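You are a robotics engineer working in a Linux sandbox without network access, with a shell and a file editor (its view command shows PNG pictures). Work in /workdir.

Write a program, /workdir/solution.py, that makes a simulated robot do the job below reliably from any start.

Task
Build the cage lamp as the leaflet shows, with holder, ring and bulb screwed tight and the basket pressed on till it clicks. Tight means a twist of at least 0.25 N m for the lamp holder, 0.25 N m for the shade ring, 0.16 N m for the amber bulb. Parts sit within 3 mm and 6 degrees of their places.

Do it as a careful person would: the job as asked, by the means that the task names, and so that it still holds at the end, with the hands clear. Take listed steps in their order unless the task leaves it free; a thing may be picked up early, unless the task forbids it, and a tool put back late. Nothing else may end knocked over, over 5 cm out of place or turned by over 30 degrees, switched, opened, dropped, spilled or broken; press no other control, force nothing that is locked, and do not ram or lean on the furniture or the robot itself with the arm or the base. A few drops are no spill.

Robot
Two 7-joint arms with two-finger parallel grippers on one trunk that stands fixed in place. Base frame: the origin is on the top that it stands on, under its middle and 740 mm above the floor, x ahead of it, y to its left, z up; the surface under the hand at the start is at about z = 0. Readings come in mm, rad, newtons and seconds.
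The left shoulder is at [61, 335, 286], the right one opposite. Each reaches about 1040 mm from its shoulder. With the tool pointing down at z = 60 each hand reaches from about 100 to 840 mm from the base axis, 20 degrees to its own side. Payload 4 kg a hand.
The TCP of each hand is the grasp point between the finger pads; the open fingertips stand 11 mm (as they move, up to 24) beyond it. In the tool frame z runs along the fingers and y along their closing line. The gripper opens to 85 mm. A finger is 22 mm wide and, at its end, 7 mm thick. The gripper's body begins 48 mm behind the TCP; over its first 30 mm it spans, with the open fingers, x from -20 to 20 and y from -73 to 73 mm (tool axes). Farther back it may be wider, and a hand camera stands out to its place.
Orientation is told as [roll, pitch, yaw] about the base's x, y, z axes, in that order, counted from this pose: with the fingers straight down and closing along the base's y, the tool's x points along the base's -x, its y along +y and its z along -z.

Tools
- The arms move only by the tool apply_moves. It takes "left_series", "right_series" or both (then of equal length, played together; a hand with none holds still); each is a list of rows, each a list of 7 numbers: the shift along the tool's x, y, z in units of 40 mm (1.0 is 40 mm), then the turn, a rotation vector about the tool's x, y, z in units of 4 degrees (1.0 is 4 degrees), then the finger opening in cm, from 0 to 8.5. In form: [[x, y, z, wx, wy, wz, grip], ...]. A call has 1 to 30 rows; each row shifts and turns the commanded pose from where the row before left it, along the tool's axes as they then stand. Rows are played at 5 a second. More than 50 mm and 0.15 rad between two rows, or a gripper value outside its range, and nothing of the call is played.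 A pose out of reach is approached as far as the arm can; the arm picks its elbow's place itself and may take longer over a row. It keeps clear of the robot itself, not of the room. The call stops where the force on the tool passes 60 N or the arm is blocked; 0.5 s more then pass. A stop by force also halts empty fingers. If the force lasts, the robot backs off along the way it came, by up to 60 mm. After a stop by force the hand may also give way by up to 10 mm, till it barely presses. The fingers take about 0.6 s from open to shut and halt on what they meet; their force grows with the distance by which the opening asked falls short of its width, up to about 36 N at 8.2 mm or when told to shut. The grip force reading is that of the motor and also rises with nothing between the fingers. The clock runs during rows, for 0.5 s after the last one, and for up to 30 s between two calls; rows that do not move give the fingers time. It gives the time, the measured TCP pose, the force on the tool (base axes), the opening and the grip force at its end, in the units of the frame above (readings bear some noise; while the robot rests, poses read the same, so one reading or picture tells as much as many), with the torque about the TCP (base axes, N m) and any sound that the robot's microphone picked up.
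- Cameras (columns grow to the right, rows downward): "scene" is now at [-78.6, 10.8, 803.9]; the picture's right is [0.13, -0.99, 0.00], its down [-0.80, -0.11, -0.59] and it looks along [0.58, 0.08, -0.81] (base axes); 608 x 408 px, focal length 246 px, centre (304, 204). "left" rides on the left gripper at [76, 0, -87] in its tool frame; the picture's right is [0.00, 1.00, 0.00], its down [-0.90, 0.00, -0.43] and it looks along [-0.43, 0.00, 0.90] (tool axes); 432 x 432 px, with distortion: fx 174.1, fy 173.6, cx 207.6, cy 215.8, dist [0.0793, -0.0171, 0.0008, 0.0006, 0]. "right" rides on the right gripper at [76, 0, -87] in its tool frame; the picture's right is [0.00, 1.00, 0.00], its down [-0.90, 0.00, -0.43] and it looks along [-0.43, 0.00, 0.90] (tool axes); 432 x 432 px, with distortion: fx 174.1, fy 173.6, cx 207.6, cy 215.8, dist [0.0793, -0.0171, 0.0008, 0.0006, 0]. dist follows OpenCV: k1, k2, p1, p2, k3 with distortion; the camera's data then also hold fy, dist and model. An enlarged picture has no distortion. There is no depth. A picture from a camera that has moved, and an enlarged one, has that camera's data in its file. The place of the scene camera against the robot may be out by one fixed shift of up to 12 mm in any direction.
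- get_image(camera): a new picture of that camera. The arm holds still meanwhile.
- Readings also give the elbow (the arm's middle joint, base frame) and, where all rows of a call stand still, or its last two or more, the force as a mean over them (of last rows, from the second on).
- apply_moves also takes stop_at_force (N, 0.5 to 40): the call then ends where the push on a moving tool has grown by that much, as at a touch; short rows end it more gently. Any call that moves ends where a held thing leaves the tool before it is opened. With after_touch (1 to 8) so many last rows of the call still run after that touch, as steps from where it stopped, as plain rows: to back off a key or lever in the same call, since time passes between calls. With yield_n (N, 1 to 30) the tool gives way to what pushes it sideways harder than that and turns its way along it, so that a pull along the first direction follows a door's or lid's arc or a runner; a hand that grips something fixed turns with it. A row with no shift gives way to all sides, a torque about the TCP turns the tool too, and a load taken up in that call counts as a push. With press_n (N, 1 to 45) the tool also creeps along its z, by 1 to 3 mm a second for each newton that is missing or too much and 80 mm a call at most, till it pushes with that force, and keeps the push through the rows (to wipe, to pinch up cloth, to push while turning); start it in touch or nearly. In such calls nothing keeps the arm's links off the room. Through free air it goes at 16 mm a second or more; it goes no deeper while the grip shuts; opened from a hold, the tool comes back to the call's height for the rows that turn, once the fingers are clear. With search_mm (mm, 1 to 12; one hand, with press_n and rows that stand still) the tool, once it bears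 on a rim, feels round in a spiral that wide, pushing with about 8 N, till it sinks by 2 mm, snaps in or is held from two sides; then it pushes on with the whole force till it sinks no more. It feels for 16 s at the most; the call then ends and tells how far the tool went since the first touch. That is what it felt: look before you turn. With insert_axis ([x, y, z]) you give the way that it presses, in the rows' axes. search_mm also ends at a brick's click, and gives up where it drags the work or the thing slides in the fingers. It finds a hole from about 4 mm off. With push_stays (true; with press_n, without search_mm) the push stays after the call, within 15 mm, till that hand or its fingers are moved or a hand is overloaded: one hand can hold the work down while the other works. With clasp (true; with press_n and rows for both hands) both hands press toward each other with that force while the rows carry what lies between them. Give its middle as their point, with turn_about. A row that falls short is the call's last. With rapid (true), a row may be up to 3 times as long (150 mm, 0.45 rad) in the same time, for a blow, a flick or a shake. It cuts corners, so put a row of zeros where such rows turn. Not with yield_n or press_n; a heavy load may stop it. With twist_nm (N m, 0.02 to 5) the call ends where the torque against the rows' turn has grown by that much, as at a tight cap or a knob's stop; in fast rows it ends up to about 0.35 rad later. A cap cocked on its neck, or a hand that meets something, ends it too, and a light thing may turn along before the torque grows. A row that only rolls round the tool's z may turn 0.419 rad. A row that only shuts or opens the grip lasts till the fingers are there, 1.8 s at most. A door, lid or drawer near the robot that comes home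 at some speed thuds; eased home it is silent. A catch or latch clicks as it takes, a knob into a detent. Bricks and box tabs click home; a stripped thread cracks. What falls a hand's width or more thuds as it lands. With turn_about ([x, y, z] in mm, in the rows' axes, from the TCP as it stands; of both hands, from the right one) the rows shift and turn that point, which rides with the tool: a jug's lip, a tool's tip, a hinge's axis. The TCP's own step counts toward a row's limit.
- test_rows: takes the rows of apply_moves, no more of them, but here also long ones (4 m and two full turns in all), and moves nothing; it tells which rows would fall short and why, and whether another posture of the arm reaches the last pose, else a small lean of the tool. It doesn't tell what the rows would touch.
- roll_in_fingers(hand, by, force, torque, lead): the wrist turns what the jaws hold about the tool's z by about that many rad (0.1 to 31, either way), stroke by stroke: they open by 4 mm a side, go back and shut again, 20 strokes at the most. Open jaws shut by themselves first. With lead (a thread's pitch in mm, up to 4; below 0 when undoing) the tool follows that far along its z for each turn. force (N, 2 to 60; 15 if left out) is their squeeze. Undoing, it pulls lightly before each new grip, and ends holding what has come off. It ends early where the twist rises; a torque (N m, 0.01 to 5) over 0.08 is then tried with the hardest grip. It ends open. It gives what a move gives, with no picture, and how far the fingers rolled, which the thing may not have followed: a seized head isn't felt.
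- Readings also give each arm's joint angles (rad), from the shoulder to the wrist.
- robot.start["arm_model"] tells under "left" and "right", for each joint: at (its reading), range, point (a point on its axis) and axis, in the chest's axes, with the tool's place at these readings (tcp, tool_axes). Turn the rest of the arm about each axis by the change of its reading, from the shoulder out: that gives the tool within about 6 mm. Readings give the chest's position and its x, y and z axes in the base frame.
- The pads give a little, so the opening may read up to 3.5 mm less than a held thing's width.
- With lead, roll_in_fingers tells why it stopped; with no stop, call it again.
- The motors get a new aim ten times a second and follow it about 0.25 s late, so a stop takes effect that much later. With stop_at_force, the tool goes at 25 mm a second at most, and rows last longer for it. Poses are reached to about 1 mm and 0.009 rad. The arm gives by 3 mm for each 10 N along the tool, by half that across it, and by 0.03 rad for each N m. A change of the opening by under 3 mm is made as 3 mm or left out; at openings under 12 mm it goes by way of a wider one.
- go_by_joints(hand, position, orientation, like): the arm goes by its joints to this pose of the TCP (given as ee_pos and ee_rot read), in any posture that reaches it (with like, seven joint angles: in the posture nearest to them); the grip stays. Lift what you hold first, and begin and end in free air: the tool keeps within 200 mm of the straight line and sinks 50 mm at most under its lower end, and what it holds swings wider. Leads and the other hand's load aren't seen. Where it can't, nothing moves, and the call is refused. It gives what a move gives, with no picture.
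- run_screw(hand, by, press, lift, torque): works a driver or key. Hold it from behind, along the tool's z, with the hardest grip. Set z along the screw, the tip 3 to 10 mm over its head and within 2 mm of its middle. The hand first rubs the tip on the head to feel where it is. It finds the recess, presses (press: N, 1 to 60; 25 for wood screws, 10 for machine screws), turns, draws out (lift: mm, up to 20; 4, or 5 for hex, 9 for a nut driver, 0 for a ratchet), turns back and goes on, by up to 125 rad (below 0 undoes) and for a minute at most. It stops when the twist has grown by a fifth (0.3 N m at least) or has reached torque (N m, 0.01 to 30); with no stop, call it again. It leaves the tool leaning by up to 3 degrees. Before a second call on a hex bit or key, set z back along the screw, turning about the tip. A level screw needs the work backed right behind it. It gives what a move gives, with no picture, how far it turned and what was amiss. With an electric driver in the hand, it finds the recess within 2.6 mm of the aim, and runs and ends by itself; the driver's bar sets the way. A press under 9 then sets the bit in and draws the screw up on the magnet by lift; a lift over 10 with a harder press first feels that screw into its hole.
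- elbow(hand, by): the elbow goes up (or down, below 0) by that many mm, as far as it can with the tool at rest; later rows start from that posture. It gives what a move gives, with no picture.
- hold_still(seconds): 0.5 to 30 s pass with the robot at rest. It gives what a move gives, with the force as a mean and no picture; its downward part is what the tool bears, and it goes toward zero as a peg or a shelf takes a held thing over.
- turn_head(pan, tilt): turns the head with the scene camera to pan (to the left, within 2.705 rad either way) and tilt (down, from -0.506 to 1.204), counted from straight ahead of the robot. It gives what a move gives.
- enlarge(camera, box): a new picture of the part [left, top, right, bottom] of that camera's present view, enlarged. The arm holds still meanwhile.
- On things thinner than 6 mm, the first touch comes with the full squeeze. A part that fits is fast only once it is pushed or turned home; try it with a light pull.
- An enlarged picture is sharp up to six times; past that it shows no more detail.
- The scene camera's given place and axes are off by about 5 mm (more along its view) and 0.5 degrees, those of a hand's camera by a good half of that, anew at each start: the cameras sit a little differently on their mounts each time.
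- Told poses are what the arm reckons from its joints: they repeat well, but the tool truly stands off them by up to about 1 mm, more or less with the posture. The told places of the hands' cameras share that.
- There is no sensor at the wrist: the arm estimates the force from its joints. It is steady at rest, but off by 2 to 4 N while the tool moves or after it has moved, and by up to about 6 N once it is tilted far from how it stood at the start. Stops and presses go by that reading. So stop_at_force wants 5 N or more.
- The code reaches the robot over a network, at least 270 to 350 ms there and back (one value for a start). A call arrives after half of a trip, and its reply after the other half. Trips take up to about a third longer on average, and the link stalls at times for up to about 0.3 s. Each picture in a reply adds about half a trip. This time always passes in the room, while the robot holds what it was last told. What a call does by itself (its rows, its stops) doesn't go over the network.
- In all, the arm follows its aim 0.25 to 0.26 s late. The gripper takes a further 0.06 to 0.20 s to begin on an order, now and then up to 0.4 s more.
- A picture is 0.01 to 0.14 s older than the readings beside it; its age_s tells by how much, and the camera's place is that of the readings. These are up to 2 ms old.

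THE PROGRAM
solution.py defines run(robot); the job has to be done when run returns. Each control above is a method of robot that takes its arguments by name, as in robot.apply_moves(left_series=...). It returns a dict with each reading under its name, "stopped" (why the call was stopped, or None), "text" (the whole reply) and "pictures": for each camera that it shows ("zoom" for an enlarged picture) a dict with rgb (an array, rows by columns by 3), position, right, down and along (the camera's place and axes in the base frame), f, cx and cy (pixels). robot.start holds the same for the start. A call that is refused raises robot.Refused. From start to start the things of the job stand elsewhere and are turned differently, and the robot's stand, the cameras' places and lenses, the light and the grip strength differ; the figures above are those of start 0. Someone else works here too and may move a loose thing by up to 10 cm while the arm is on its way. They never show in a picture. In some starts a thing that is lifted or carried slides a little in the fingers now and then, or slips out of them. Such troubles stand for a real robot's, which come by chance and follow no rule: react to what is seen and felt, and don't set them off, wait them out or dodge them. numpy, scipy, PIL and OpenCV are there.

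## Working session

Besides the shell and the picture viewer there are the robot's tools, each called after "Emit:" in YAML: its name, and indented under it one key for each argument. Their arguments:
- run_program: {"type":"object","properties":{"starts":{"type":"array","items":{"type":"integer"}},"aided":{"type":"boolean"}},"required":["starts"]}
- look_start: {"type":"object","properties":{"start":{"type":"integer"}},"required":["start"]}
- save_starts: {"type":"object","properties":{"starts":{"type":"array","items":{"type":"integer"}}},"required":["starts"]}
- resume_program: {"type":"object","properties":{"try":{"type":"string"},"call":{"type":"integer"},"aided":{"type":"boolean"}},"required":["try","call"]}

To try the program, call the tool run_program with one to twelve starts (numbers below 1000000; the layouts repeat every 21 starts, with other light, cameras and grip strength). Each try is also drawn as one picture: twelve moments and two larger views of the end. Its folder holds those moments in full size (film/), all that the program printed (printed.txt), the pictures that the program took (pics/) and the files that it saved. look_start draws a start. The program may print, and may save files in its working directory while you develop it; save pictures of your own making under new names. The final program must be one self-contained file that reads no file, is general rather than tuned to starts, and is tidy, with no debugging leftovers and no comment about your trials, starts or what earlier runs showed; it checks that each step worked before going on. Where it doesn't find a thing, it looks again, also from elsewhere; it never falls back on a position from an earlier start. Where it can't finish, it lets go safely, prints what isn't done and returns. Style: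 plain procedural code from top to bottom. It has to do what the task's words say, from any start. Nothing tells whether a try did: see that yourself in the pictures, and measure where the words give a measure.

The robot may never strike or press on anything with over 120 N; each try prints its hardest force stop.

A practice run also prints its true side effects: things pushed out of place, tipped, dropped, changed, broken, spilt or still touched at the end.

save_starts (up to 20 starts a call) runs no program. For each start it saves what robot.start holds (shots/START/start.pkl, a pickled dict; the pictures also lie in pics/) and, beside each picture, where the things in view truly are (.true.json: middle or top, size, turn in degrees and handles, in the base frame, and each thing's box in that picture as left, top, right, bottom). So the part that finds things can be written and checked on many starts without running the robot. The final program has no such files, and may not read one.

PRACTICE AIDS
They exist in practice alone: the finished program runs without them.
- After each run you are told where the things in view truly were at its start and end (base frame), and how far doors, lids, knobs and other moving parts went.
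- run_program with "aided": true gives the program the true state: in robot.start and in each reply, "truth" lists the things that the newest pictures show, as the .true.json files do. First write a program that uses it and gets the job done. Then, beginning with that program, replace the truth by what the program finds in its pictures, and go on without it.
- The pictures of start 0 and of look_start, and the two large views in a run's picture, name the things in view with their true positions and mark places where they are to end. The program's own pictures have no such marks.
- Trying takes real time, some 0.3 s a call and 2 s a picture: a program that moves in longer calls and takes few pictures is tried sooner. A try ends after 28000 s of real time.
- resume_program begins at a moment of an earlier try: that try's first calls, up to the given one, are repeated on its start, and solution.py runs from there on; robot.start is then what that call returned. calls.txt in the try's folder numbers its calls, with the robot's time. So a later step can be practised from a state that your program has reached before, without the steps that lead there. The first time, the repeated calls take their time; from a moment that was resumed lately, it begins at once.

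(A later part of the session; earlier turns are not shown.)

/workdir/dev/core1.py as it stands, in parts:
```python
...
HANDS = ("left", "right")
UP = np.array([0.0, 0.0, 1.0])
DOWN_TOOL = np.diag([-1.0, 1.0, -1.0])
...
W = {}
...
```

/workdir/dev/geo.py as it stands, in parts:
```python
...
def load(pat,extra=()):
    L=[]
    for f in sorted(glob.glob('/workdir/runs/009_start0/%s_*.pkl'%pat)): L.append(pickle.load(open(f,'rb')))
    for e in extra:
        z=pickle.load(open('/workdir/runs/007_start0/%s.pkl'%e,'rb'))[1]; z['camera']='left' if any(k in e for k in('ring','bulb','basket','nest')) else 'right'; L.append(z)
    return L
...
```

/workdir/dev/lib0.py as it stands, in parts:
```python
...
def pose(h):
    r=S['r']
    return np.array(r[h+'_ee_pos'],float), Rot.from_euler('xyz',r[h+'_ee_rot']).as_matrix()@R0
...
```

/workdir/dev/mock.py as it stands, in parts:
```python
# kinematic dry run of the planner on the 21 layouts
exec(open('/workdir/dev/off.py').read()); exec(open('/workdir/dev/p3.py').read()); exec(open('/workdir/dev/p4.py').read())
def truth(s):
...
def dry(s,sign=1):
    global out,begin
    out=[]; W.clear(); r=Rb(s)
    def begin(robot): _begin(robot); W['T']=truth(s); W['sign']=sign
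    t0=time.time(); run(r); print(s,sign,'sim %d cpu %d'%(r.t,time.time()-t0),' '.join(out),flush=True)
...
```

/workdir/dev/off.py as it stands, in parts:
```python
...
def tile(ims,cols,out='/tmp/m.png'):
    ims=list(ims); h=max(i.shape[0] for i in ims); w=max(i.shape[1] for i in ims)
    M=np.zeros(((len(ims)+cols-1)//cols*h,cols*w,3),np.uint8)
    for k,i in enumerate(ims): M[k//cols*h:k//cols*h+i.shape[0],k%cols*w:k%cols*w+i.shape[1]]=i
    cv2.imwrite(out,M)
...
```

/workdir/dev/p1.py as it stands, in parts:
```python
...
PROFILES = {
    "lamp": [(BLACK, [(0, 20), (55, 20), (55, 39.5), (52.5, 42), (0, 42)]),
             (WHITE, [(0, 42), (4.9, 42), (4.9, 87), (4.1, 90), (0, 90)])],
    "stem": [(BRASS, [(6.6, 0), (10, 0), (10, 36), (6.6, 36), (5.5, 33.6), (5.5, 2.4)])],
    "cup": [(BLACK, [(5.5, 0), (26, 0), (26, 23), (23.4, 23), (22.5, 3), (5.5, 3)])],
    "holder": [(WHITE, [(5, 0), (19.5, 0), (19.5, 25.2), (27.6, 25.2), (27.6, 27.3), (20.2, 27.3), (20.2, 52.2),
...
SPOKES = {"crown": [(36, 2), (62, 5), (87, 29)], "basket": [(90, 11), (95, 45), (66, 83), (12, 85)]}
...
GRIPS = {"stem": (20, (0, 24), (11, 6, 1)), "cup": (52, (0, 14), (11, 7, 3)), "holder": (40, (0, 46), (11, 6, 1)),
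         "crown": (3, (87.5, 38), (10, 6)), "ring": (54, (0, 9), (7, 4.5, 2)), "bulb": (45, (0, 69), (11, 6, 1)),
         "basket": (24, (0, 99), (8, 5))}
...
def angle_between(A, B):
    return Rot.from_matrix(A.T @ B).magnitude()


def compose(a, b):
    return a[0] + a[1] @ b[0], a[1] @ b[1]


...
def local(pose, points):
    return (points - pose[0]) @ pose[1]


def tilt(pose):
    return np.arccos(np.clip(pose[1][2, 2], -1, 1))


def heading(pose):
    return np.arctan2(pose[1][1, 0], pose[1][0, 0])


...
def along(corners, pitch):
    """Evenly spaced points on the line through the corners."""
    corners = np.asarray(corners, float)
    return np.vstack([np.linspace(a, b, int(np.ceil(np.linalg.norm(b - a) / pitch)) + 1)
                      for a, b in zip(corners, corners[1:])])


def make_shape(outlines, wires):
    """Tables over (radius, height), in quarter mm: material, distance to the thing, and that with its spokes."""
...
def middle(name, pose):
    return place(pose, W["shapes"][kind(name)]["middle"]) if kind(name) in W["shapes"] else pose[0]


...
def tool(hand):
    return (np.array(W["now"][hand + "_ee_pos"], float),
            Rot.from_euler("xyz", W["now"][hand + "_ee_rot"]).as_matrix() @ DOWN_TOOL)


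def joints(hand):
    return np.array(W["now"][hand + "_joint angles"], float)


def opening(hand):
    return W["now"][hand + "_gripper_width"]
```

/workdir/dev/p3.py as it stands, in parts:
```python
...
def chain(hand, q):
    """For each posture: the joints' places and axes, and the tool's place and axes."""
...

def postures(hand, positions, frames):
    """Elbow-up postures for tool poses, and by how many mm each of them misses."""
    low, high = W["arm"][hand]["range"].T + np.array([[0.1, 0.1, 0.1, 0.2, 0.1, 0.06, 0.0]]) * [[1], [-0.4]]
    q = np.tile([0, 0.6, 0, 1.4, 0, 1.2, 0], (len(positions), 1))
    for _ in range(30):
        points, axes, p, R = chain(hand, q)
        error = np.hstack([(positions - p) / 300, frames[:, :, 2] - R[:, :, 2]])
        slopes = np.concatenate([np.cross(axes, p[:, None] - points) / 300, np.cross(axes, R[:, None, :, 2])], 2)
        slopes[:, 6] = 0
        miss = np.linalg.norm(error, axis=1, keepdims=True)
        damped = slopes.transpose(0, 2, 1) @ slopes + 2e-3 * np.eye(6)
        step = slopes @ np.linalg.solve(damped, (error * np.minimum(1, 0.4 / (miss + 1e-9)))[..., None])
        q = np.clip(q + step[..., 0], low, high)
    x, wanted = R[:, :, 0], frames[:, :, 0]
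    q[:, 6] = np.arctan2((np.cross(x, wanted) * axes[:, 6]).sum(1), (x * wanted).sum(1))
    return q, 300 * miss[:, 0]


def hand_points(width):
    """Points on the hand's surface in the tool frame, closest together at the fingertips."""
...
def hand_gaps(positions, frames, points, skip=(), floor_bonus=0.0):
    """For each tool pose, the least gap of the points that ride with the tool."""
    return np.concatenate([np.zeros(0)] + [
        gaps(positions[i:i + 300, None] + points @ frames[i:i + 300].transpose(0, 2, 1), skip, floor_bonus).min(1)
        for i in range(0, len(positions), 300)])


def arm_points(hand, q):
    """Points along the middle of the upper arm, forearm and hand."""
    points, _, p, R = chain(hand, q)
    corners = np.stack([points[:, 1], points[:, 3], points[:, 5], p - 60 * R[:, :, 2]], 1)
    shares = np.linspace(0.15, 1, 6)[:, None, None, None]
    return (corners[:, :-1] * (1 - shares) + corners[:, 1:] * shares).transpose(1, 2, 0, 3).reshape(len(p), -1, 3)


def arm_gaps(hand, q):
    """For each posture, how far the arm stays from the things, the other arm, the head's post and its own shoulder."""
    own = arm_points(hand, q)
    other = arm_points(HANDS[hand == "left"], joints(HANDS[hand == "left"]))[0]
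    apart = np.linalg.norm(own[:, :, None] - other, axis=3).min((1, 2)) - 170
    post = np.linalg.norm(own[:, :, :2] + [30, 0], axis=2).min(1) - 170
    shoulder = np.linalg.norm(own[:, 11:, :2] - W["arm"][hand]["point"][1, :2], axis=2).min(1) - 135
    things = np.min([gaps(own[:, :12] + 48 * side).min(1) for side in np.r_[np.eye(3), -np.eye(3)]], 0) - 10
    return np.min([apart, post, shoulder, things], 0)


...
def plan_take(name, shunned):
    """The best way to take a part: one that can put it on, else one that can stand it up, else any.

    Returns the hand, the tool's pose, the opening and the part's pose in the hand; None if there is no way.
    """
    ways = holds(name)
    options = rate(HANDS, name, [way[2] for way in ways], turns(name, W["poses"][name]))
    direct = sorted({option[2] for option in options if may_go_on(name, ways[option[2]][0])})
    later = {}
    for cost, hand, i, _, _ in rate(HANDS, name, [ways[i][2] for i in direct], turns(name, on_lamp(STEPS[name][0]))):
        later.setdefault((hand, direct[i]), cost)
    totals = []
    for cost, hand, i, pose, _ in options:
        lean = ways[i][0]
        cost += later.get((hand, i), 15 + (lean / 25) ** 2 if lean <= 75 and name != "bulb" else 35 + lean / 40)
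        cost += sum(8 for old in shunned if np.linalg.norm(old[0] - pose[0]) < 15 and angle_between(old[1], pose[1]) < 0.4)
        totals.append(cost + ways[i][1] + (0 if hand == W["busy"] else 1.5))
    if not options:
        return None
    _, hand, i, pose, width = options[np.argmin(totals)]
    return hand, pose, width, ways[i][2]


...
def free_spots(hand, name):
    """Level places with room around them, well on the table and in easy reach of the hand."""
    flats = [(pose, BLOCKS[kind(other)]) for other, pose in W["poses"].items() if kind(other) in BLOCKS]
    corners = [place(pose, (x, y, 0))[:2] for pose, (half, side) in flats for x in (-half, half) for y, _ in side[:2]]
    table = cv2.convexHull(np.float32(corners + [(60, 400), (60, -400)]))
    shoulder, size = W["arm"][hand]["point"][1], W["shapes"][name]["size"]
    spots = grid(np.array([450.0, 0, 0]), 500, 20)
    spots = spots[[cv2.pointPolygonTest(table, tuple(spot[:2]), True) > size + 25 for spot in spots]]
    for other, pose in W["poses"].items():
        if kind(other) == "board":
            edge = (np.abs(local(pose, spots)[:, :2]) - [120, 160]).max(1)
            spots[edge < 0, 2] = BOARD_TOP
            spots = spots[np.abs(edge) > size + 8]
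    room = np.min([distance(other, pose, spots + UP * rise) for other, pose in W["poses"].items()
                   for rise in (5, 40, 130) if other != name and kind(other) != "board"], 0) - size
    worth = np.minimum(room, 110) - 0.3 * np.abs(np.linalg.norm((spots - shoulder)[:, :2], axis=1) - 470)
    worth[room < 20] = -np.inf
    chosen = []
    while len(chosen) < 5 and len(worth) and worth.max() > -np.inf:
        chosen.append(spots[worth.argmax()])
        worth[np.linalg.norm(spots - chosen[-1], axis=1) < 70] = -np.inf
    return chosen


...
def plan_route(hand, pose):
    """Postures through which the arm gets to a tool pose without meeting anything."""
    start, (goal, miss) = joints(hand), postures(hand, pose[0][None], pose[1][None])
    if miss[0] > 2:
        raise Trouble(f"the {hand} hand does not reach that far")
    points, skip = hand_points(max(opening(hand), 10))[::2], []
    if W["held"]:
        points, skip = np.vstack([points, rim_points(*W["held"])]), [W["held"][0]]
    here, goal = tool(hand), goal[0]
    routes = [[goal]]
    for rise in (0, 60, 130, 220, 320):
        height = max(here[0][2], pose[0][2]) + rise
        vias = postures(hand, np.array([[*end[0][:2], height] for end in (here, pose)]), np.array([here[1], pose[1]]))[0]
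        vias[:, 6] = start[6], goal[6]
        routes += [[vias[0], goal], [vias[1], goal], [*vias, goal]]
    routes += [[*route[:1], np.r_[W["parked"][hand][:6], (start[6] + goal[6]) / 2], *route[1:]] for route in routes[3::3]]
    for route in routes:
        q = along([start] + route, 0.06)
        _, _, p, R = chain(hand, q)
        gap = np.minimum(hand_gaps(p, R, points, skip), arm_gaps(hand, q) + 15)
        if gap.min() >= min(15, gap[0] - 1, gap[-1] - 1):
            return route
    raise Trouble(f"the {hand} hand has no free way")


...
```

```bash
cd /workdir; pkill -f mock.py; python3 - <<'EOF'
s=open('dev/p3.py').read()
s=s.replace('''    """For each posture, how far the arm stays from the things, the other arm, the head's post and its own shoulder."""
    own = arm_points(hand, q)
    other = arm_points(HANDS[hand == "left"], joints(HANDS[hand == "left"]))[0]
''','''    """For each posture, how far the arm stays from the things, the parked arm, the head's post and its own shoulder."""
    own = arm_points(hand, q)
    other = arm_points(HANDS[hand == "left"], W["parked"][HANDS[hand == "left"]])[0]
''')
s=s.replace('''    worth = np.minimum(room, 110) - 0.3 * np.abs(np.linalg.norm((spots - shoulder)[:, :2], axis=1) - 470)
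    worth[room < 20] = -np.inf
''','''    worth = np.minimum(room, 90) - 0.2 * np.abs(np.linalg.norm((spots - shoulder)[:, :2], axis=1) - 480)
    q, miss = postures(hand, spots + 60 * UP, np.tile(DOWN_TOOL, (len(spots), 1, 1)))
    worth[(room < 20) | (miss > 1) | (arm_gaps(hand, q) < 20) | (q[:, 3] < 0.7)] = -np.inf
''')
open('dev/p3.py','w').write(s)
EOF
cat > /tmp/d.py <<'EOF'
__name__='x'
exec(open('/workdir/dev/mock.py').read())
_pr=plan_route
def plan_route(hand,pose):
    try: return _pr(hand,pose)
    except Trouble:
        print('from',tool(hand)[0].round(),joints(hand).round(2),'to',pose[0].round(),pose[1][:,2].round(2)); g=postures(hand,pose[0][None],pose[1][None]); print(g)
        print(hand_gaps(pose[0][None],pose[1][None],hand_points(opening(hand))),arm_gaps(hand,g[0]))
        q=along([joints(hand),g[0][0]],.06); _,_,p,R=chain(hand,q); print(hand_gaps(p,R,hand_points(opening(hand))).round(),arm_gaps(hand,q).round())
        print({n:p[0].round().tolist() for n,p in W['poses'].items()})
        raise SystemExit
dry(19)
EOF
export OMP_NUM_THREADS=1 OPENBLAS_NUM_THREADS=1; python3 /tmp/d.py
```

```text
from [529. -73. 192.] [ 0.4   0.64 -0.17  1.35  0.11  1.16  1.14] to [ 553. -270.   69.] [ 0.7   0.55 -0.45]
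(array([[-1.1092392 ,  1.44139627, -1.04358545,  2.30413278,  0.1647677 ,
        -0.49775774,  1.69930129]]), array([7.94999895e-05]))
[24.44070625] [30.]
[ 40.  40.  40.  31.  18.   7.   7.  11.  16.  17.   7.  -1.   3.  -6.
 -10. -10. -10. -17. -24. -29. -35. -39. -43. -47. -50. -52. -54. -55.
 -56. -55. -54. -53. -51. -48. -45. -41. -37. -32. -26. -20. -14.  -7.
   0.   8.  14.  15.  22.  24.] [30. 30. 30. 30. 30. 30. 30. 30. 30. 30. 30. 30. 30. 30. 30. 30. 30. 30.
 30. 30. 30. 30. 30. 30. 30. 30. 30. 30. 30. 30. 30. 30. 30. 30. 30. 30.
 30. 30. 30. 30. 30. 30. 30. 30. 30. 30. 30. 30.]
{'lamp': [529.0, -73.0, 0.0], 'leaflet': [189.0, 1.0, 0.0], 'stem board': [498.0, -357.0, 0.0], '1 peg': [616.0, -281.0, 9.0], '2 peg': [613.0, -351.0, 9.0], '3 peg': [610.0, -431.0, 9.0], 'bulb board': [511.0, 202.0, 0.0], 'nest': [632.0, 262.0, 9.0], 'holder': [656.0, -177.0, 35.0], 'crown': [453.0, -455.0, 9.0], 'ring': [675.0, 141.0, 7.0], 'bulb': [578.0, 334.0, 32.0], 'basket': [437.0, 288.0, 9.0]}
```

```bash
cd /workdir; python3 - <<'EOF'
s=open('dev/p3.py').read()
s=s.replace('''def postures(hand, positions, frames):
    """Elbow-up postures for tool poses, and by how many mm each of them misses."""''','''def postures(hand, positions, frames, like=(0, 0.6, 0, 1.4, 0, 1.2, 0)):
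    """Postures for tool poses, elbow up unless they are to be like another, and by how many mm each of them misses."""''')
s=s.replace('''    q = np.tile([0, 0.6, 0, 1.4, 0, 1.2, 0], (len(positions), 1))
''','''    q = np.zeros((len(positions), 7)) + like
''')
s=s.replace('''        vias = postures(hand, np.array([[*end[0][:2], height] for end in (here, pose)]), np.array([here[1], pose[1]]))[0]
''','''        vias = postures(hand, np.array([[*end[0][:2], height] for end in (here, pose)]), np.array([here[1], pose[1]]),
                        [start, goal])[0]
''')
open('dev/p3.py','w').write(s)
EOF
export OMP_NUM_THREADS=1 OPENBLAS_NUM_THREADS=1; python3 /tmp/d.py
```

```text
Trying again, as the ring could not be turned the right way up.
Trying again, as the ring could not be turned the right way up.
Trying again, as the ring could not be turned the right way up.
Trying again, as the ring could not be turned the right way up.
Trying again, as the ring could not be turned the right way up.
Trying again, as the ring could not be turned the right way up.
Stopped, as the ring could not be mounted. Not mounted: ring, bulb, basket.
19 1 sim 800 cpu 83 stem:r0(w20,5s) cup:r0(w20,3s) holder:r45(w20,1s) -> [510, -280, 9] t0 holder:r0(w20,5s) crown:r0(w20,0s) ring:l15(w20,2s) -> [675, 141, 7] t14 ring:l15(w20,2s) -> [675, 141, 7] t14 ring:l15(w20,2s) -> [675, 141, 7] t14 ring:l15(w20,2s) -> [675, 141, 7] t14 ring:l15(w20,2s) -> [675, 141, 7] t14 ring:l15(w20,2s) -> [675, 141, 7] t14 ring:l15(w20,2s) -> [675, 141, 7] t14 ring:l15(w20,2s) -> [675, 141, 7] t14 ring:l15(w20,2s) -> [675, 141, 7] t14 ring:l15(w20,2s) -> [675, 141, 7] t14 ring:l15(w20,2s) -> [675, 141, 7] t14 ring:l15(w20,2s) -> [675, 141, 7] t14 ring:l15(w20,2s) -> [675, 141, 7] t14 ring:l15(w20,2s) -> [675, 141, 7]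 t14 ring:l15(w20,2s) -> [675, 141, 7] t14 ring:l15(w20,2s) -> [675, 141, 7] t14 ring:l15(w20,2s) -> [675, 141, 7] t14 ring:l15(w20,2s) -> [675, 141, 7] t14 ring:l15(w20,2s) -> [675, 141, 7] t14 ring:l15(w20,2s) -> [675, 141, 7] t14 ring:l15(w20,2s) -> [675, 141, 7] t14 ring:l15(w20,2s) -> [675, 141, 7] t14 ring:l15(w20,2s) -> [675, 141, 7] t14 ring:l15(w20,2s) -> [675, 141, 7] t14 ring:l15(w20,2s) -> [675, 141, 7] t14 ring:l15(w20,2s) -> [675, 141, 7] t14 ring:l15(w20,2s) -> [675, 141, 7] t14 ring:l15(w20,2s) -> [675, 141, 7] t14 ring:l15(w20,2s) -> [675, 141, 7] t14 ring:l15(w20,2s) -> [675, 141, 7] t14
```

```bash
cd /workdir; python3 - <<'EOF'
s=open('dev/p3.py').read()
s=s.replace('''    totals = []
    for cost, hand, i, pose, _ in options:
        lean = ways[i][0]
        cost += later.get((hand, i), 15 + (lean / 25) ** 2 if lean <= 75 and name != "bulb" else 35 + lean / 40)
''','''    points, totals = hand_points(GRIPS[name][0] + 10), []
    stands = [name != "bulb" and local(held, points)[:, 2].min() > 0.7 for _, _, held in ways]
    for cost, hand, i, pose, _ in options:
        cost += later.get((hand, i), 15 + (ways[i][0] / 25) ** 2 if stands[i] else 35 + ways[i][0] / 40)
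''')
open('dev/p3.py','w').write(s)
EOF
cat > dev/tail.py <<'EOF'


# ================================================================ development only
import pickle, copy, time, os, traceback
LOG = open('log.txt', 'w', buffering=1)
DEV = dict(n=0, truth={}, rec=None, k=0, depth=0)
TN = {'lamp': 'lamp base', 'stem': 'brass stem', 'cup': 'holder cup', 'holder': 'lamp holder', 'crown': 'cage crown', 'ring': 'shade ring', 'bulb': 'amber bulb', 'basket': 'cage basket', 'leaflet': 'cage lamp leaflet', 'stem board': 'lamp stem board', 'bulb board': 'lamp bulb board'}
def log(*a): print(*a, file=LOG)
def fm(v, d=1): return np.round(np.asarray(v, float), d).tolist()
def ps(name, pose):
    if pose is None: return 'None'
    return 'o%s m%s t%.1f h%.0f' % (fm(pose[0]), fm(middle(name, pose)), np.degrees(tilt(pose)), np.degrees(heading(pose)))
def ts(*names):
    return ' '.join('TRUE %s %s y%s t%s' % (n, fm(t['centre'], 0), t['yaw'], t['tilt']) for n in names for t in [DEV['truth'].get(TN.get(n))] if t)
_call = call
def call(control, **args):
    DEV['n'] += 1
    try: r = _call(control, **args)
    except W['robot'].Refused as e:
        log(' ', DEV['n'], control, 'REFUSED', str(e)[:200]); DEV['n'] -= 1; raise
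    for t in r.get('truth', ()): DEV['truth'][t['name']] = t
    h = args.get('hand') or ('left' if 'left_series' in args else 'right' if 'right_series' in args else None)
    if h:
        ex = {k: str(v)[:120] for k, v in r.items() if k not in ('stopped', 'text', 't', 'pictures', 'truth', 'chest position', 'chest axes', 'head pan, tilt') and not k.startswith(('left_', 'right_')) and 'joints allow' not in k}
        log(' ', DEV['n'], 't%.0f' % r['t'], control[:5], h[0], len(args.get(h + '_series', ())) or '', r[h + '_ee_pos'], fm(np.degrees(r[h + '_ee_rot'])), 'F', r[h + '_wrist_force'], 'Mz', r[h + '_moment'][2], 'w', r[h + '_gripper_width'], r[h + '_gripper_force'], fm(r[h + '_joint angles'], 2) if control[:2] == 'go' else '', (r['stopped'] or '')[:200 if 'search_mm' in args else 70], ex or '')
    if DEV['rec'] is not None:
        q = {k: v for k, v in r.items() if k not in ('text', 'pictures')}
        if control in ('enlarge', 'get_image'): q['pictures'] = {c: dict(p, rgb=cv2.imencode('.png', p['rgb'])[1]) for c, p in r['pictures'].items()}
        DEV['rec'].append((control, args, q))
    return r
def snapshot():
    d = copy.deepcopy({k: v for k, v in W.items() if k not in ('robot', 'shapes', 'now')})
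    d['now'] = {k: v for k, v in W['now'].items() if k not in ('pictures', 'text')}
    d['lamp shape'] = (W['shapes']['lamp']['outlines'], W['shapes']['lamp']['wires'])
    return d
def watch(fname, after=None, record=False, checkpoint=False):
    f = globals()[fname]
    def g(*a, **k):
        mine = record and DEV['rec'] is None
        if mine: DEV['rec'] = []; snap = snapshot()
        short = [x for x in a if isinstance(x, (str, int, float))]
        if checkpoint: pickle.dump(snapshot(), open('W%04d.pkl' % DEV['n'], 'wb'))
        if not record or checkpoint: log('>', fname, *short, 'call', DEV['n'])
        out = None
        try:
            out = f(*a, **k)
            return out
        except Trouble as e:
            log('!!', fname, e); raise
        finally:
            tag = ''
            if mine:
                DEV['k'] += 1; tag = 'R%03d_%s' % (DEV['k'], fname)
                pickle.dump(dict(fn=fname, args=a, W=snap, calls=DEV['rec'], truth=dict(DEV['truth'])), open(tag + '.pkl', 'wb')); DEV['rec'] = None
            if after:
                try: log('=', fname, *short, tag, after(out, *a))
                except Exception as e: log('=', fname, *short, tag, repr(e))
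    globals()[fname] = g
watch('survey_table', lambda o: '\n' + '\n'.join('    %s %s %s' % (n, ps(n, p), ts(n)) for n, p in W['poses'].items() if n in TN), True)
watch('locate', lambda o, h, n: '%s %s %s' % (o, ps(n, W['poses'][n]), ts(n)), True)
watch('locate_lamp', lambda o, h: '%s %s' % (ps('lamp', W['poses']['lamp']), ts('lamp')), True)
watch('see_in_hand', lambda o, h, n, held: 'was %s now %s d%.1f world %s %s' % (fm(held[0]), o and fm(o[0]), o and np.degrees(angle_between(o[1], held[1])) or 0, o and ps(n, compose(tool(h), o)), ts(n)), True)
watch('see_on_lamp', lambda o, h, n, z: '%s %s %s' % (o and round(o[0], 2), ps(n, o and o[1]), ts(n, 'lamp')), True)
watch('measure', lambda o, *a: '%.2f %s' % (o[0], ps(a[1], o[1])))
watch('calibrate', lambda o, h: '%s %s' % (fm(W['mount'][h][0]), fm(Rot.from_matrix(W['mount'][h][1]).as_rotvec(degrees=True), 2)))
watch('plan_take', lambda o, n, s: o and '%s %s z%s w%d lean%d' % (o[0], fm(o[1][0]), fm(o[1][1][:, 2], 2), o[2], round(np.degrees(np.arccos(np.clip(-o[3][1][2, 2], -1, 1))))))
for _n in ('mount', 'screw', 'put_on', 'take', 'set_down'): watch(_n, checkpoint=True)
for _n in ('seek', 'tighten', 'press_home', 'get_clear'): watch(_n)
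def restore(robot, path):
    d = pickle.load(open(path, 'rb')); W.update(d); W.update(robot=robot, now=robot.start)
    W['shapes'] = {n: make_shape(o, [SPOKES[n]] if n in SPOKES else []) for n, o in PROFILES.items()}
    W['shapes']['lamp'] = make_shape(*W.pop('lamp shape')); DEV['n'] = int(path[-8:-4])
_run = run
def run(robot):
    try: _run(robot)
    except Exception:
        log(traceback.format_exc()); raise
EOF
cat > mk.sh <<'EOF'
#!/bin/bash
# mk.sh [extra dev files]
cd /workdir; (cat dev/p1.py; echo; echo; cat dev/p2.py; echo; echo; cat dev/p3.py; echo; echo; cat dev/p4.py; for f in "$@"; do cat dev/$f.py; done) > solution.py; python3 -m py_compile solution.py && wc -l solution.py
EOF
chmod +x mk.sh; ./mk.sh tail
export OMP_NUM_THREADS=1 OPENBLAS_NUM_THREADS=1; (python3 dev/mock.py 5 6 7 10 12 14 15 16 17 18 19 20 -1 -2 -4 -6 -7 -13 -16 -17 -19 -20 -5 -10 -12 > /tmp/a.txt 2>&1 &)
```

```text
1492 solution.py
```

Emit:
run_program:
  starts: [0]
  aided: true

```text
start 0: the program ran to its end; ended at 762 s after 457 calls; force stops 0; side effects: none; picture: runs/016_start0/film.png
truly, at the start (base frame, mm): lamp base middle [460.0, 22.0, 45.0], turned -64.0 degrees; brass stem middle [647.0, -128.0, 27.0], turned 69.0 degrees; holder cup middle [630.0, -211.0, 21.0], turned 99.0 degrees; cage crown middle [461.0, -259.0, 30.0], turned 84.0 degrees; lamp holder middle [644.0, -328.0, 38.0], turned 93.0 degrees; shade ring middle [635.0, 251.0, 16.0], turned 116.0 degrees; amber bulb middle [622.0, 317.0, 32.0], turned -95.0 degrees; cage basket middle [450.0, 303.0, 61.0], turned -32.0 degrees; cage lamp leaflet middle [188.0, 27.0, 133.0], turned 93.0 degrees; lamp stem board middle [498.0, -242.0, 11.0], turned 93.0 degrees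; lamp bulb board middle [512.0, 330.0, 14.0], turned 89.0 degrees
truly, at the end (base frame, mm): lamp base middle [455.0, 18.0, 45.0], turned -63.0 degrees; brass stem middle [454.0, 19.0, 60.0], turned 110.0 degrees; holder cup middle [455.0, 19.0, 90.0], turned 119.0 degrees; cage crown middle [461.0, -259.0, 30.0], turned 84.0 degrees; lamp holder middle [455.0, 18.0, 115.0], turned 167.0 degrees; shade ring middle [635.0, 251.0, 16.0], turned 116.0 degrees; amber bulb middle [622.0, 317.0, 32.0], turned -95.0 degrees; cage basket middle [450.0, 303.0, 61.0], turned -32.0 degrees; lamp bulb board middle [512.0, 330.0, 14.0], turned 89.0 degrees
Trying again, as the lamp is not where it stood.
Trying again, as the holder could not be approached.
Trying again, as the holder is nowhere to be seen.
Trying again, as the holder is nowhere to be seen.
Trying again, as the holder is nowhere to be seen.
Trying again, as the holder is nowhere to be seen.
Stopped, as the holder could not be mounted. Not mounted: holder, crown, ring, bulb, basket.
```

```bash
cd /workdir; cut -c1-300 /tmp/a.txt; grep -vE "^  [0-9]" runs/016_start0/log.txt | cut -c1-230 | head -120
```

```text
Trying again, as the ring could not be turned the right way up.
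Trying again, as the ring could not be turned the right way up.
Trying again, as the ring could not be turned the right way up.
Trying again, as the ring could not be turned the right way up.
Trying again, as the ring could not be turned the right way up.
Trying again, as the ring could not be turned the right way up.
Stopped, as the ring could not be mounted. Not mounted: ring, bulb, basket.
5 1 sim 767 cpu 66 stem:r0(w20,5s) cup:r0(w20,4s) holder:r0(w20,5s) crown:r0(w20,1s) ring:r30(w20,1s) -> [725, 29, 8] t16 ring:r30(w20,1s) -> [725, 29, 8] t16 ring:r30(w20,1s) -> [725, 29, 8] t16 ring:r30(w20,1s) -> [725, 29, 8] t16 ring:r30(w20,1s) -> [725, 29, 8] t16 ring:r30(w20,1s) -> [725, 29, 
The lamp is built.
6 1 sim 340 cpu 21 stem:r45(w20,2s) -> [530, -140, 9] t0 stem:r0(w20,4s) cup:r0(w20,3s) holder:r0(w20,4s) crown:r0(w20,0s) ring:l0(w20,2s) bulb:l75(w20,3s) basket:l0(w20,0s)
Trying again, as the ring could not be turned the right way up.
Trying again, as the ring could not be turned the right way up.
Trying again, as the ring could not be turned the right way up.
Trying again, as the ring could not be turned the right way up.
Trying again, as the ring could not be turned the right way up.
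Trying again, as the ring could not be turned the right way up.
Stopped, as the ring could not be mounted. Not mounted: ring, bulb, basket.
7 1 sim 802 cpu 62 stem:r45(w20,2s) -> [530, -140, 0] t0 stem:r0(w20,5s) cup:r0(w20,3s) holder:r0(w20,4s) crown:r0(w20,1s) ring:r30(w20,1s) -> [707, 26, 7] t15 ring:r30(w20,1s) -> [707, 26, 7] t15 ring:r30(w20,1s) -> [707, 26, 7] t15 ring:r30(w20,1s) -> [707, 26, 7] t15 ring:r30(w20,1s) -> [707, 26,
The lamp is built.
10 1 sim 317 cpu 17 stem:r0(w20,5s) cup:r0(w20,3s) holder:r0(w20,4s) crown:r0(w20,0s) ring:l0(w20,2s) bulb:l60(w20,2s) basket:l0(w20,0s)
Trying again, as the ring could not be turned the right way up.
Trying again, as the ring could not be turned the right way up.
Trying again, as the ring could not be turned the right way up.
Trying again, as the ring could not be turned the right way up.
Trying again, as the ring could not be turned the right way up.
Trying again, as the ring could not be turned the right way up.
Stopped, as the ring could not be mounted. Not mounted: ring, bulb, basket.
12 1 sim 773 cpu 74 stem:r0(w20,4s) cup:r0(w20,3s) holder:r0(w20,4s) crown:r0(w20,0s) ring:r15(w20,2s) -> [730, 34, 9] t0 ring:r15(w20,2s) -> [730, 34, 9] t0 ring:r15(w20,2s) -> [730, 34, 9] t0 ring:r15(w20,2s) -> [730, 34, 9] t0 ring:r15(w20,2s) -> [730, 34, 9] t0 ring:r15(w20,2s) -> [730, 34, 9] t
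The lamp is built.
14 1 sim 304 cpu 15 stem:r0(w20,4s) cup:r0(w20,2s) holder:r0(w20,4s) crown:r0(w20,0s) ring:l0(w20,2s) bulb:l75(w20,2s) basket:l0(w20,0s)
The lamp is built.
15 1 sim 314 cpu 16 stem:r0(w20,4s) cup:r0(w20,2s) holder:r0(w20,4s) crown:r0(w20,0s) ring:r0(w20,2s) bulb:l90(w20,3s) basket:l0(w20,0s)
The lamp is built.
16 1 sim 330 cpu 15 stem:r0(w20,5s) cup:r0(w20,2s) holder:l0(w20,2s) crown:r0(w20,0s) ring:r0(w20,2s) bulb:l60(w20,3s) basket:r0(w20,0s)
The lamp is built.
17 1 sim 366 cpu 23 stem:r45(w20,2s) -> [550, -360, 0] t0 stem:r0(w20,4s) cup:r0(w20,4s) holder:r30(w20,4s) -> [550, -340, 0] t0 holder:r0(w20,4s) crown:r0(w20,0s) ring:r0(w20,2s) bulb:r75(w20,2s) basket:r0(w20,0s)
The lamp is built.
18 1 sim 313 cpu 16 stem:r0(w20,5s) cup:r0(w20,3s) holder:r0(w20,4s) crown:r0(w20,0s) ring:l0(w20,2s) bulb:l90(w10,1s) basket:l0(w20,0s)
Trying again, as the ring could not be turned the right way up.
Trying again, as the ring could not be turned the right way up.
Trying again, as the ring could not be turned the right way up.
Trying again, as the ring could not be turned the right way up.
Trying again, as the ring could not be turned the right way up.
Trying again, as the ring could not be turned the right way up.
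Stopped, as the ring could not be mounted. Not mounted: ring, bulb, basket.
19 1 sim 800 cpu 78 stem:r0(w20,5s) cup:r0(w20,3s) holder:r45(w20,1s) -> [510, -280, 9] t0 holder:r0(w20,5s) crown:r0(w20,0s) ring:l15(w20,2s) -> [675, 141, 7] t14 ring:l15(w20,2s) -> [675, 141, 7] t14 ring:l15(w20,2s) -> [675, 141, 7] t14 ring:l15(w20,2s) -> [675, 141, 7] t14 ring:l15(w20,2s) -> [6
The lamp is built.
20 1 sim 363 cpu 22 stem:l15(w20,3s) -> [350, -140, 9] t0 stem:l0(w20,4s) cup:l0(w20,4s) holder:l60(w20,1s) -> [610, 120, 9] t0 holder:l0(w20,4s) crown:l0(w20,0s) ring:l0(w20,2s) bulb:l75(w20,2s) basket:l0(w20,1s)
The lamp is built.
1 -1 sim 330 cpu 20 stem:r0(w20,4s) cup:r0(w20,3s) holder:r30(w20,2s) -> [390, 80, 0] t0 holder:r0(w20,4s) crown:r0(w20,0s) ring:l0(w20,2s) bulb:l60(w20,3s) basket:l0(w20,0s)
The lamp is built.
2 -1 sim 332 cpu 21 stem:r0(w20,5s) cup:r0(w20,4s) holder:r60(w20,1s) -> [490, -160, 9] t0 holder:r0(w20,4s) crown:r0(w20,0s) ring:l0(w20,2s) bulb:l60(w20,3s) basket:l0(w20,1s)
The lamp is built.
4 -1 sim 332 cpu 21 stem:r45(w20,2s) -> [390, -80, 0] t0 stem:r0(w20,4s) cup:r0(w20,4s) holder:r0(w20,5s) crown:r0(w20,0s) ring:l0(w20,2s) bulb:l90(w20,2s) basket:l0(w20,0s)
The lamp is built.
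6 -1 sim 345 cpu 21 stem:r45(w20,2s) -> [530, -140, 9] t0 stem:r0(w20,5s) cup:r0(w20,3s) holder:r0(w20,5s) crown:r0(w20,0s) ring:l0(w20,2s) bulb:l90(w20,2s) basket:l0(w20,0s)
The lamp is built.
7 -1 sim 359 cpu 20 stem:r45(w20,2s) -> [530, -140, 0] t0 stem:r0(w20,5s) cup:r0(w20,3s) holder:r0(w20,4s) crown:r0(w20,1s) ring:r0(w20,2s) bulb:l90(w20,2s) basket:l0(w20,0s)
The lamp is built.
13 -1 sim 345 cpu 21 stem:r60(w10,2s) -> [370, 40, 0] t0 stem:r0(w20,4s) cup:r0(w20,4s) holder:r0(w20,4s) crown:r0(w20,0s) ring:l0(w20,2s) bulb:l60(w20,2s) basket:l0(w20,0s)
The lamp is built.
16 -1 sim 378 cpu 22 stem:r0(w20,4s) cup:r0(w20,2s) holder:r105(w20,3s) -> [285, 71, 44] t107 holder:l45(w20,1s) -> [310, 80, 9] t0 holder:l0(w20,4s) crown:r0(w20,1s) ring:r0(w20,2s) bulb:r60(w20,3s) basket:r0(w20,0s)
The lamp is built.
17 -1 sim 378 cpu 27 stem:r45(w20,2s) -> [550, -360, 0] t0 stem:r0(w20,4s) cup:r0(w20,4s) holder:r30(w20,4s) -> [550, -340, 0] t0 holder:r0(w20,4s) crown:r0(w20,1s) ring:r0(w20,2s) bulb:l75(w20,3s) basket:l0(w20,0s)
Trying again, as the left hand does not reach that far.
The lamp is built.
19 -1 sim 391 cpu 23 stem:r0(w20,5s) cup:r0(w20,3s) holder:l75(w20,1s) -> [390, 20, 0] t0 holder:l0(w20,4s) crown:r0(w20,0s) ring:l0(w20,1s) bulb:l75(w20,6s) basket:l0(w20,0s) -> [490, 200, 9] t0 basket:r0(w20,0s)
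The lamp is built.
20 -1 sim 387 cpu 26 stem:l15(w20,3s) -> [350, -140, 9] t0 stem:l0(w20,5s) cup:l0(w20,4s) holder:r45(w20,1s) -> [470, -100, 0] t0 holder:r0(w20,5s) crown:r0(w20,1s) ring:r0(w20,2s) bulb:r75(w20,4s) basket:l0(w20,1s)
The lamp is built.
5 -1 sim 345 cpu 20 stem:r0(w20,5s) cup:r0(w20,4s) holder:r0(w20,4s) crown:r0(w20,0s) ring:r0(w20,2s) bulb:r120(w10,1s) -> [399, -140, 32] t89 bulb:r75(w20,2s) basket:l0(w20,0s)
The lamp is built.
10 -1 sim 359 cpu 21 stem:r0(w20,5s) cup:r0(w20,3s) holder:r0(w20,4s) crown:r0(w20,0s) ring:l0(w20,2s) bulb:l120(w20,2s) -> [248, -128, 32] t90 bulb:l90(w20,3s) basket:l0(w20,1s)
Trying again, as the ring could not be turned the right way up.
Trying again, as the ring could not be turned the right way up.
Trying again, as the ring could not be turned the right way up.
Trying again, as the ring could not be turned the right way up.
Trying again, as the ring could not be turned the right way up.
Trying again, as the ring could not be turned the right way up.
Stopped, as the ring could not be mounted. Not mounted: ring, bulb, basket.
12 -1 sim 773 cpu 84 stem:r0(w20,5s) cup:r0(w20,3s) holder:r0(w20,5s) crown:r0(w20,0s) ring:r15(w20,2s) -> [730, 34, 9] t0 ring:r15(w20,2s) -> [730, 34, 9] t0 ring:r15(w20,2s) -> [730, 34, 9] t0 ring:r15(w20,2s) -> [730, 34, 9] t0 ring:r15(w20,2s) -> [730, 34, 9] t0 ring:r15(w20,2s) -> [730, 34, 9] 
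= survey_table R001_survey_table 
    lamp o[460.3, 27.3, 0.0] m[460.3, 27.3, 55.0] t0.0 h116 TRUE lamp [460.0, 22.0, 45.0] y-64.0 t0
    leaflet o[187.0, 33.0, 0.0] m[187.0, 33.0, 0.0] t0.0 h92 TRUE leaflet [188.0, 27.0, 133.0] y93.0 t0
    stem board o[498.5, -232.0, 0.0] m[498.5, -232.0, 0.0] t0.0 h93 TRUE stem board [498.0, -242.0, 11.0] y93.0 t0
    bulb board o[514.8, 338.5, 0.0] m[514.8, 338.5, 0.0] t0.0 h89 TRUE bulb board [512.0, 330.0, 14.0] y89.0 t0
    crown o[463.3, -255.0, 4.5] m[463.3, -255.0, 26.0] t0.0 h0 TRUE crown [461.0, -259.0, 30.0] y84.0 t0
    basket o[456.7, 311.7, 4.5] m[456.7, 311.7, 56.5] t0.0 h0 TRUE basket [450.0, 303.0, 61.0] y-32.0 t0
    holder o[643.3, -325.0, 4.5] m[643.3, -325.0, 32.7] t0.0 h0 TRUE holder [644.0, -328.0, 38.0] y93.0 t0
    bulb o[694.5, 323.3, 14.7] m[646.7, 323.3, 27.5] t75.0 h180 TRUE bulb [622.0, 317.0, 32.0] y-95.0 t90
    ring o[641.7, 258.3, 4.5] m[641.7, 258.3, 11.0] t0.0 h0 TRUE ring [635.0, 251.0, 16.0] y116.0 t0
    cup o[633.3, -206.7, 4.5] m[633.3, -206.7, 16.0] t0.0 h0 TRUE cup [630.0, -211.0, 21.0] y99.0 t0
    stem o[650.0, -125.0, 4.5] m[650.0, -125.0, 22.5] t0.0 h0 TRUE stem [647.0, -128.0, 27.0] y69.0 t0
> calibrate left call 15
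= locate_lamp left R002_locate_lamp o[460.2, 26.9, -0.0] m[460.2, 26.9, 55.0] t0.0 h116 TRUE lamp [460.0, 22.0, 45.0] y-64.0 t0
= locate_lamp left R003_locate_lamp o[458.4, 26.3, -0.0] m[458.4, 26.3, 55.0] t0.0 h116 TRUE lamp [460.0, 22.0, 45.0] y-64.0 t0
= locate_lamp left R004_locate_lamp o[460.3, 20.8, -0.0] m[460.3, 20.8, 55.0] t0.0 h116 TRUE lamp [460.0, 22.0, 45.0] y-64.0 t0
= locate_lamp left R005_locate_lamp o[461.8, 21.0, -0.0] m[461.8, 21.0, 55.0] t0.0 h116 TRUE lamp [460.0, 22.0, 45.0] y-64.0 t0
= locate_lamp left R006_locate_lamp o[461.3, 21.5, -0.0] m[461.3, 21.5, 55.0] t0.0 h116 TRUE lamp [460.0, 22.0, 45.0] y-64.0 t0
= locate_lamp left R007_locate_lamp o[462.5, 25.1, -0.0] m[462.5, 25.1, 55.0] t0.0 h116 TRUE lamp [460.0, 22.0, 45.0] y-64.0 t0
= calibrate left  [-3.5, 2.8, -0.4] [0.53, 0.23, -0.11]
> calibrate right call 28
= locate_lamp right R008_locate_lamp o[458.9, 23.7, 0.0] m[458.9, 23.7, 55.0] t0.0 h116 TRUE lamp [460.0, 22.0, 45.0] y-64.0 t0
= locate_lamp right R009_locate_lamp o[459.1, 22.0, -0.0] m[459.1, 22.0, 55.0] t0.0 h116 TRUE lamp [460.0, 22.0, 45.0] y-64.0 t0
= locate_lamp right R010_locate_lamp o[460.4, 21.7, -0.0] m[460.4, 21.7, 55.0] t0.0 h116 TRUE lamp [460.0, 22.0, 45.0] y-64.0 t0
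= locate_lamp right R011_locate_lamp o[461.9, 22.5, -0.0] m[461.9, 22.5, 55.0] t0.0 h116 TRUE lamp [460.0, 22.0, 45.0] y-64.0 t0
= locate_lamp right R012_locate_lamp o[462.3, 25.0, -0.0] m[462.3, 25.0, 55.0] t0.0 h116 TRUE lamp [460.0, 22.0, 45.0] y-64.0 t0
= locate_lamp right R013_locate_lamp o[461.4, 25.0, -0.0] m[461.4, 25.0, 55.0] t0.0 h116 TRUE lamp [460.0, 22.0, 45.0] y-64.0 t0
= calibrate right  [-1.5, 0.1, 0.5] [0.12, -0.07, -0.13]
> mount stem call 42
> take stem call 42
> plan_take stem call 42
= plan_take stem  right [650.0, -125.0, 42.0] z[0.0, 0.0, -1.0] w40 lean0
> measure stem call 46
= measure stem  1.24 o[648.2, -128.8, 9.0] m[648.2, -128.8, 27.0] t0.0 h0
= locate right stem R014_locate True o[648.2, -128.8, 9.0] m[648.2, -128.8, 27.0] t0.0 h0 TRUE stem [647.0, -128.0, 27.0] y69.0 t0
> plan_take stem call 46
= plan_take stem  right [648.2, -128.8, 46.5] z[0.0, 0.0, -1.0] w40 lean0
= see_in_hand right stem R015_see_in_hand was [-0.2, 0.1, 36.8] now [-0.3, 0.0, 36.1] d0.3 world o[648.3, -128.9, 9.7] m[648.4, -128.9, 27.7] t0.3 h135 TRUE stem [647.0, -128.0, 27.0] y69.0 t0
= see_in_hand right stem R016_see_in_hand was [-0.3, 0.0, 36.1] now [-0.1, 0.6, 36.5] d0.1 world o[648.4, -128.3, 70.3] m[648.5, -128.3, 88.3] t0.3 h135 TRUE stem [647.0, -128.0, 88.0] y69.0 t0
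> put_on right call 54
= see_in_hand right stem R017_see_in_hand was [-0.1, 0.6, 36.5] now [0.1, -0.5, 36.6] d0.2 world o[459.9, 22.4, 125.5] m[460.0, 22.4, 143.5] t0.1 h176 TRUE stem [459.0, 22.0, 143.0] y110.0 t0
= locate_lamp right R018_locate_lamp o[459.3, 23.9, 0.0] m[459.3, 23.9, 55.0] t0.0 h116 TRUE lamp [460.0, 22.0, 45.0] y-64.0 t0
= locate_lamp right  o[459.5, 24.2, 0.0] m[459.5, 24.2, 55.0] t0.0 h116 TRUE lamp [460.0, 22.0, 45.0] y-64.0 t0
= see_on_lamp right stem 42 R019_see_on_lamp 0.86 o[459.9, 23.1, 43.9] m[459.9, 23.2, 61.9] t0.2 h116 TRUE stem [459.0, 23.0, 60.0] y109.0 t0 TRUE lamp [460.0, 22.0, 45.0] y-64.0 t0
> mount cup call 64
> take cup call 64
> plan_take cup call 64
= plan_take cup  right [633.3, -216.7, 32.4] z[0.0, 0.0, -1.0] w72 lean0
> measure cup call 68
= measure cup  0.85 o[630.4, -210.9, 8.6] m[630.9, -212.6, 20.0] t8.8 h-73
= locate right cup R020_locate True o[630.4, -210.9, 8.6] m[630.9, -212.6, 20.0] t8.8 h-73 TRUE cup [630.0, -211.0, 21.0] y99.0 t0
> plan_take cup call 68
= plan_take cup  right [631.5, -214.4, 32.2] z[-0.05, 0.15, -0.99] w72 lean0
= see_in_hand right cup R021_see_in_hand was [0.1, -0.5, 23.2] now [-0.3, -0.5, 21.9] d2.2 world o[630.6, -211.4, 9.8] m[630.9, -212.7, 21.2] t6.5 h107 TRUE cup [630.0, -211.0, 21.0] y99.0 t0
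= see_in_hand right cup R022_see_in_hand was [-0.3, -0.5, 21.9] now [-0.6, 0.5, 22.0] d0.8 world o[631.2, -211.5, 70.4] m[631.5, -212.6, 81.9] t5.6 h107 TRUE cup [630.0, -211.0, 81.0] y99.0 t0
> put_on right call 76
= see_in_hand right cup R023_see_in_hand was [-0.6, 0.5, 22.0] now [-0.4, 0.5, 22.2] d0.2 world o[459.3, 24.5, 125.4] m[459.2, 24.5, 136.9] t0.2 h131 TRUE cup [458.0, 25.0, 136.0] y123.0 t5
= locate_lamp right R024_locate_lamp o[459.1, 26.6, 0.0] m[459.1, 26.6, 55.0] t0.0 h116 TRUE lamp [460.0, 22.0, 45.0] y-64.0 t0
= locate_lamp right  o[460.6, 24.3, 0.0] m[460.6, 24.3, 55.0] t0.0 h116 TRUE lamp [460.0, 22.0, 45.0] y-64.0 t0
= see_on_lamp right cup 78 R025_see_on_lamp 0.73 o[461.1, 21.8, 79.0] m[461.2, 21.8, 90.5] t0.3 h116 TRUE cup [460.0, 22.0, 90.0] y122.0 t0 TRUE lamp [460.0, 22.0, 45.0] y-64.0 t0
> mount holder call 88
> take holder call 88
> plan_take holder call 88
= plan_take holder  right [647.1, -333.8, 62.3] z[0.0, 0.0, -1.0] w60 lean0
> measure holder call 92
= measure holder  1.00 o[644.1, -328.5, 10.7] m[644.1, -328.7, 38.9] t0.4 h-92
= locate right holder R026_locate True o[644.1, -328.5, 10.7] m[644.1, -328.7, 38.9] t0.4 h-92 TRUE holder [644.0, -328.0, 38.0] y93.0 t0
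> plan_take holder call 92
= plan_take holder  right [644.1, -328.9, 68.5] z[0.0, 0.01, -1.0] w60 lean0
= see_in_hand right holder R027_see_in_hand was [0.0, -0.2, 57.4] now [-0.2, 0.2, 57.1] d0.1 world o[644.3, -328.8, 11.0] m[644.3, -329.1, 39.2] t0.5 h58 TRUE holder [644.0, -328.0, 38.0] y93.0 t0
= see_in_hand right holder R028_see_in_hand was [-0.2, 0.2, 57.1] now [-0.1, 1.0, 57.8] d0.2 world o[644.9, -329.2, 71.5] m[644.9, -329.5, 99.7] t0.6 h58 TRUE holder [644.0, -328.0, 98.0] y93.0 t0
> put_on right call 100
= see_in_hand right holder R029_see_in_hand was [-0.1, 1.0, 57.8] now [-0.7, 0.3, 57.6] d0.1 world o[460.1, 23.3, 136.5] m[460.2, 23.3, 164.7] t0.1 h131 TRUE holder [459.0, 24.0, 163.0] y165.0 t0
= locate_lamp right R030_locate_lamp o[459.6, 24.7, 0.0] m[459.6, 24.7, 60.5] t0.0 h116 TRUE lamp [460.0, 22.0, 45.0] y-64.0 t0
!! locate_lamp the lamp is not where it stood
= locate_lamp right  o[459.6, 24.7, 0.0] m[459.6, 24.7, 60.5] t0.0 h116 TRUE lamp [455.0, 18.0, 45.0] y-63.0 t0
!! see_on_lamp the lamp is not where it stood
= see_on_lamp right holder 86 R031_see_on_lamp None None TRUE holder [455.0, 18.0, 115.0] y167.0 t0 TRUE lamp [455.0, 18.0, 45.0] y-63.0 t0
> get_clear call 113
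> take holder call 115
> plan_take holder call 115
= plan_take holder  right [456.5, 17.0, 145.1] z[-0.0, -0.0, -1.0] w60 lean0
> measure holder call 119
= measure holder  0.32 o[500.0, -13.2, 23.8] m[481.6, -33.3, 31.1] t75.0 h-133
> measure holder call 120
= measure holder  0.28 o[446.0, -20.1, 25.3] m[464.7, -38.2, 36.0] t67.6 h-44
= locate right holder R032_locate False o[456.2, 16.7, 87.3] m[456.4, 16.9, 115.5] t0.4 h131 TRUE holder [455.0, 18.0, 115.0] y167.0 t0
> seek holder call 120
> plan_take holder call 135
= plan_take holder  None
> measure holder call 138
= measure holder  0.43 o[109.0, 217.2, 39.0] m[135.8, 216.7, 30.1] t108.4 h179
> measure holder call 139
= measure holder  0.43 o[74.1, 303.5, 24.2] m[47.5, 304.1, 33.6] t70.7 h179
= locate right holder R033_locate False o[200.0, 203.3, 22.9] m[200.0, 230.0, 32.1] t71.0 h90 TRUE holder [455.0, 18.0, 115.0] y167.0 t0
> seek holder call 139
> plan_take holder call 152
= plan_take holder  None
> measure holder call 156
= measure holder  0.56 o[256.9, 236.5, 33.5] m[256.7, 209.6, 25.0] t107.6 h90
> measure holder call 157
= measure holder  0.35 o[135.6, 199.4, 24.8] m[121.2, 221.9, 33.7] t71.5 h123
= locate left holder R034_locate False o[276.7, 221.7, 22.9] m[250.0, 221.7, 32.1] t71.0 h180 TRUE holder [455.0, 18.0, 115.0] y167.0 t0
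> seek holder call 157
> plan_take holder call 172
= plan_take holder  None
> measure holder call 175
= measure holder  0.42 o[274.6, 126.3, 37.5] m[268.4, 153.0, 30.9] t103.6 h-77
> measure holder call 176
= measure holder  0.47 o[192.9, 98.3, 36.7] m[199.8, 124.6, 29.1] t105.7 h-105
= locate left holder R035_locate False o[160.2, 142.6, 22.9] m[153.3, 168.3, 32.1] t71.0 h105 TRUE holder [455.0, 18.0, 115.0] y167.0 t0
> seek holder call 176
> plan_take holder call 193
= plan_take holder  None
> measure holder call 196
= measure holder  0.42 o[242.7, -77.2, 23.0] m[256.0, -100.6, 31.4] t72.7 h-60
> measure holder call 197
= measure holder  0.27 o[516.7, 46.0, 25.1] m[535.8, 27.3, 34.1] t71.3 h-44
= locate right holder R036_locate False o[436.0, -33.6, 39.1] m[410.0, -26.7, 30.8] t107.0 h-15 TRUE holder [455.0, 18.0, 115.0] y167.0 t0
> seek holder call 197
```

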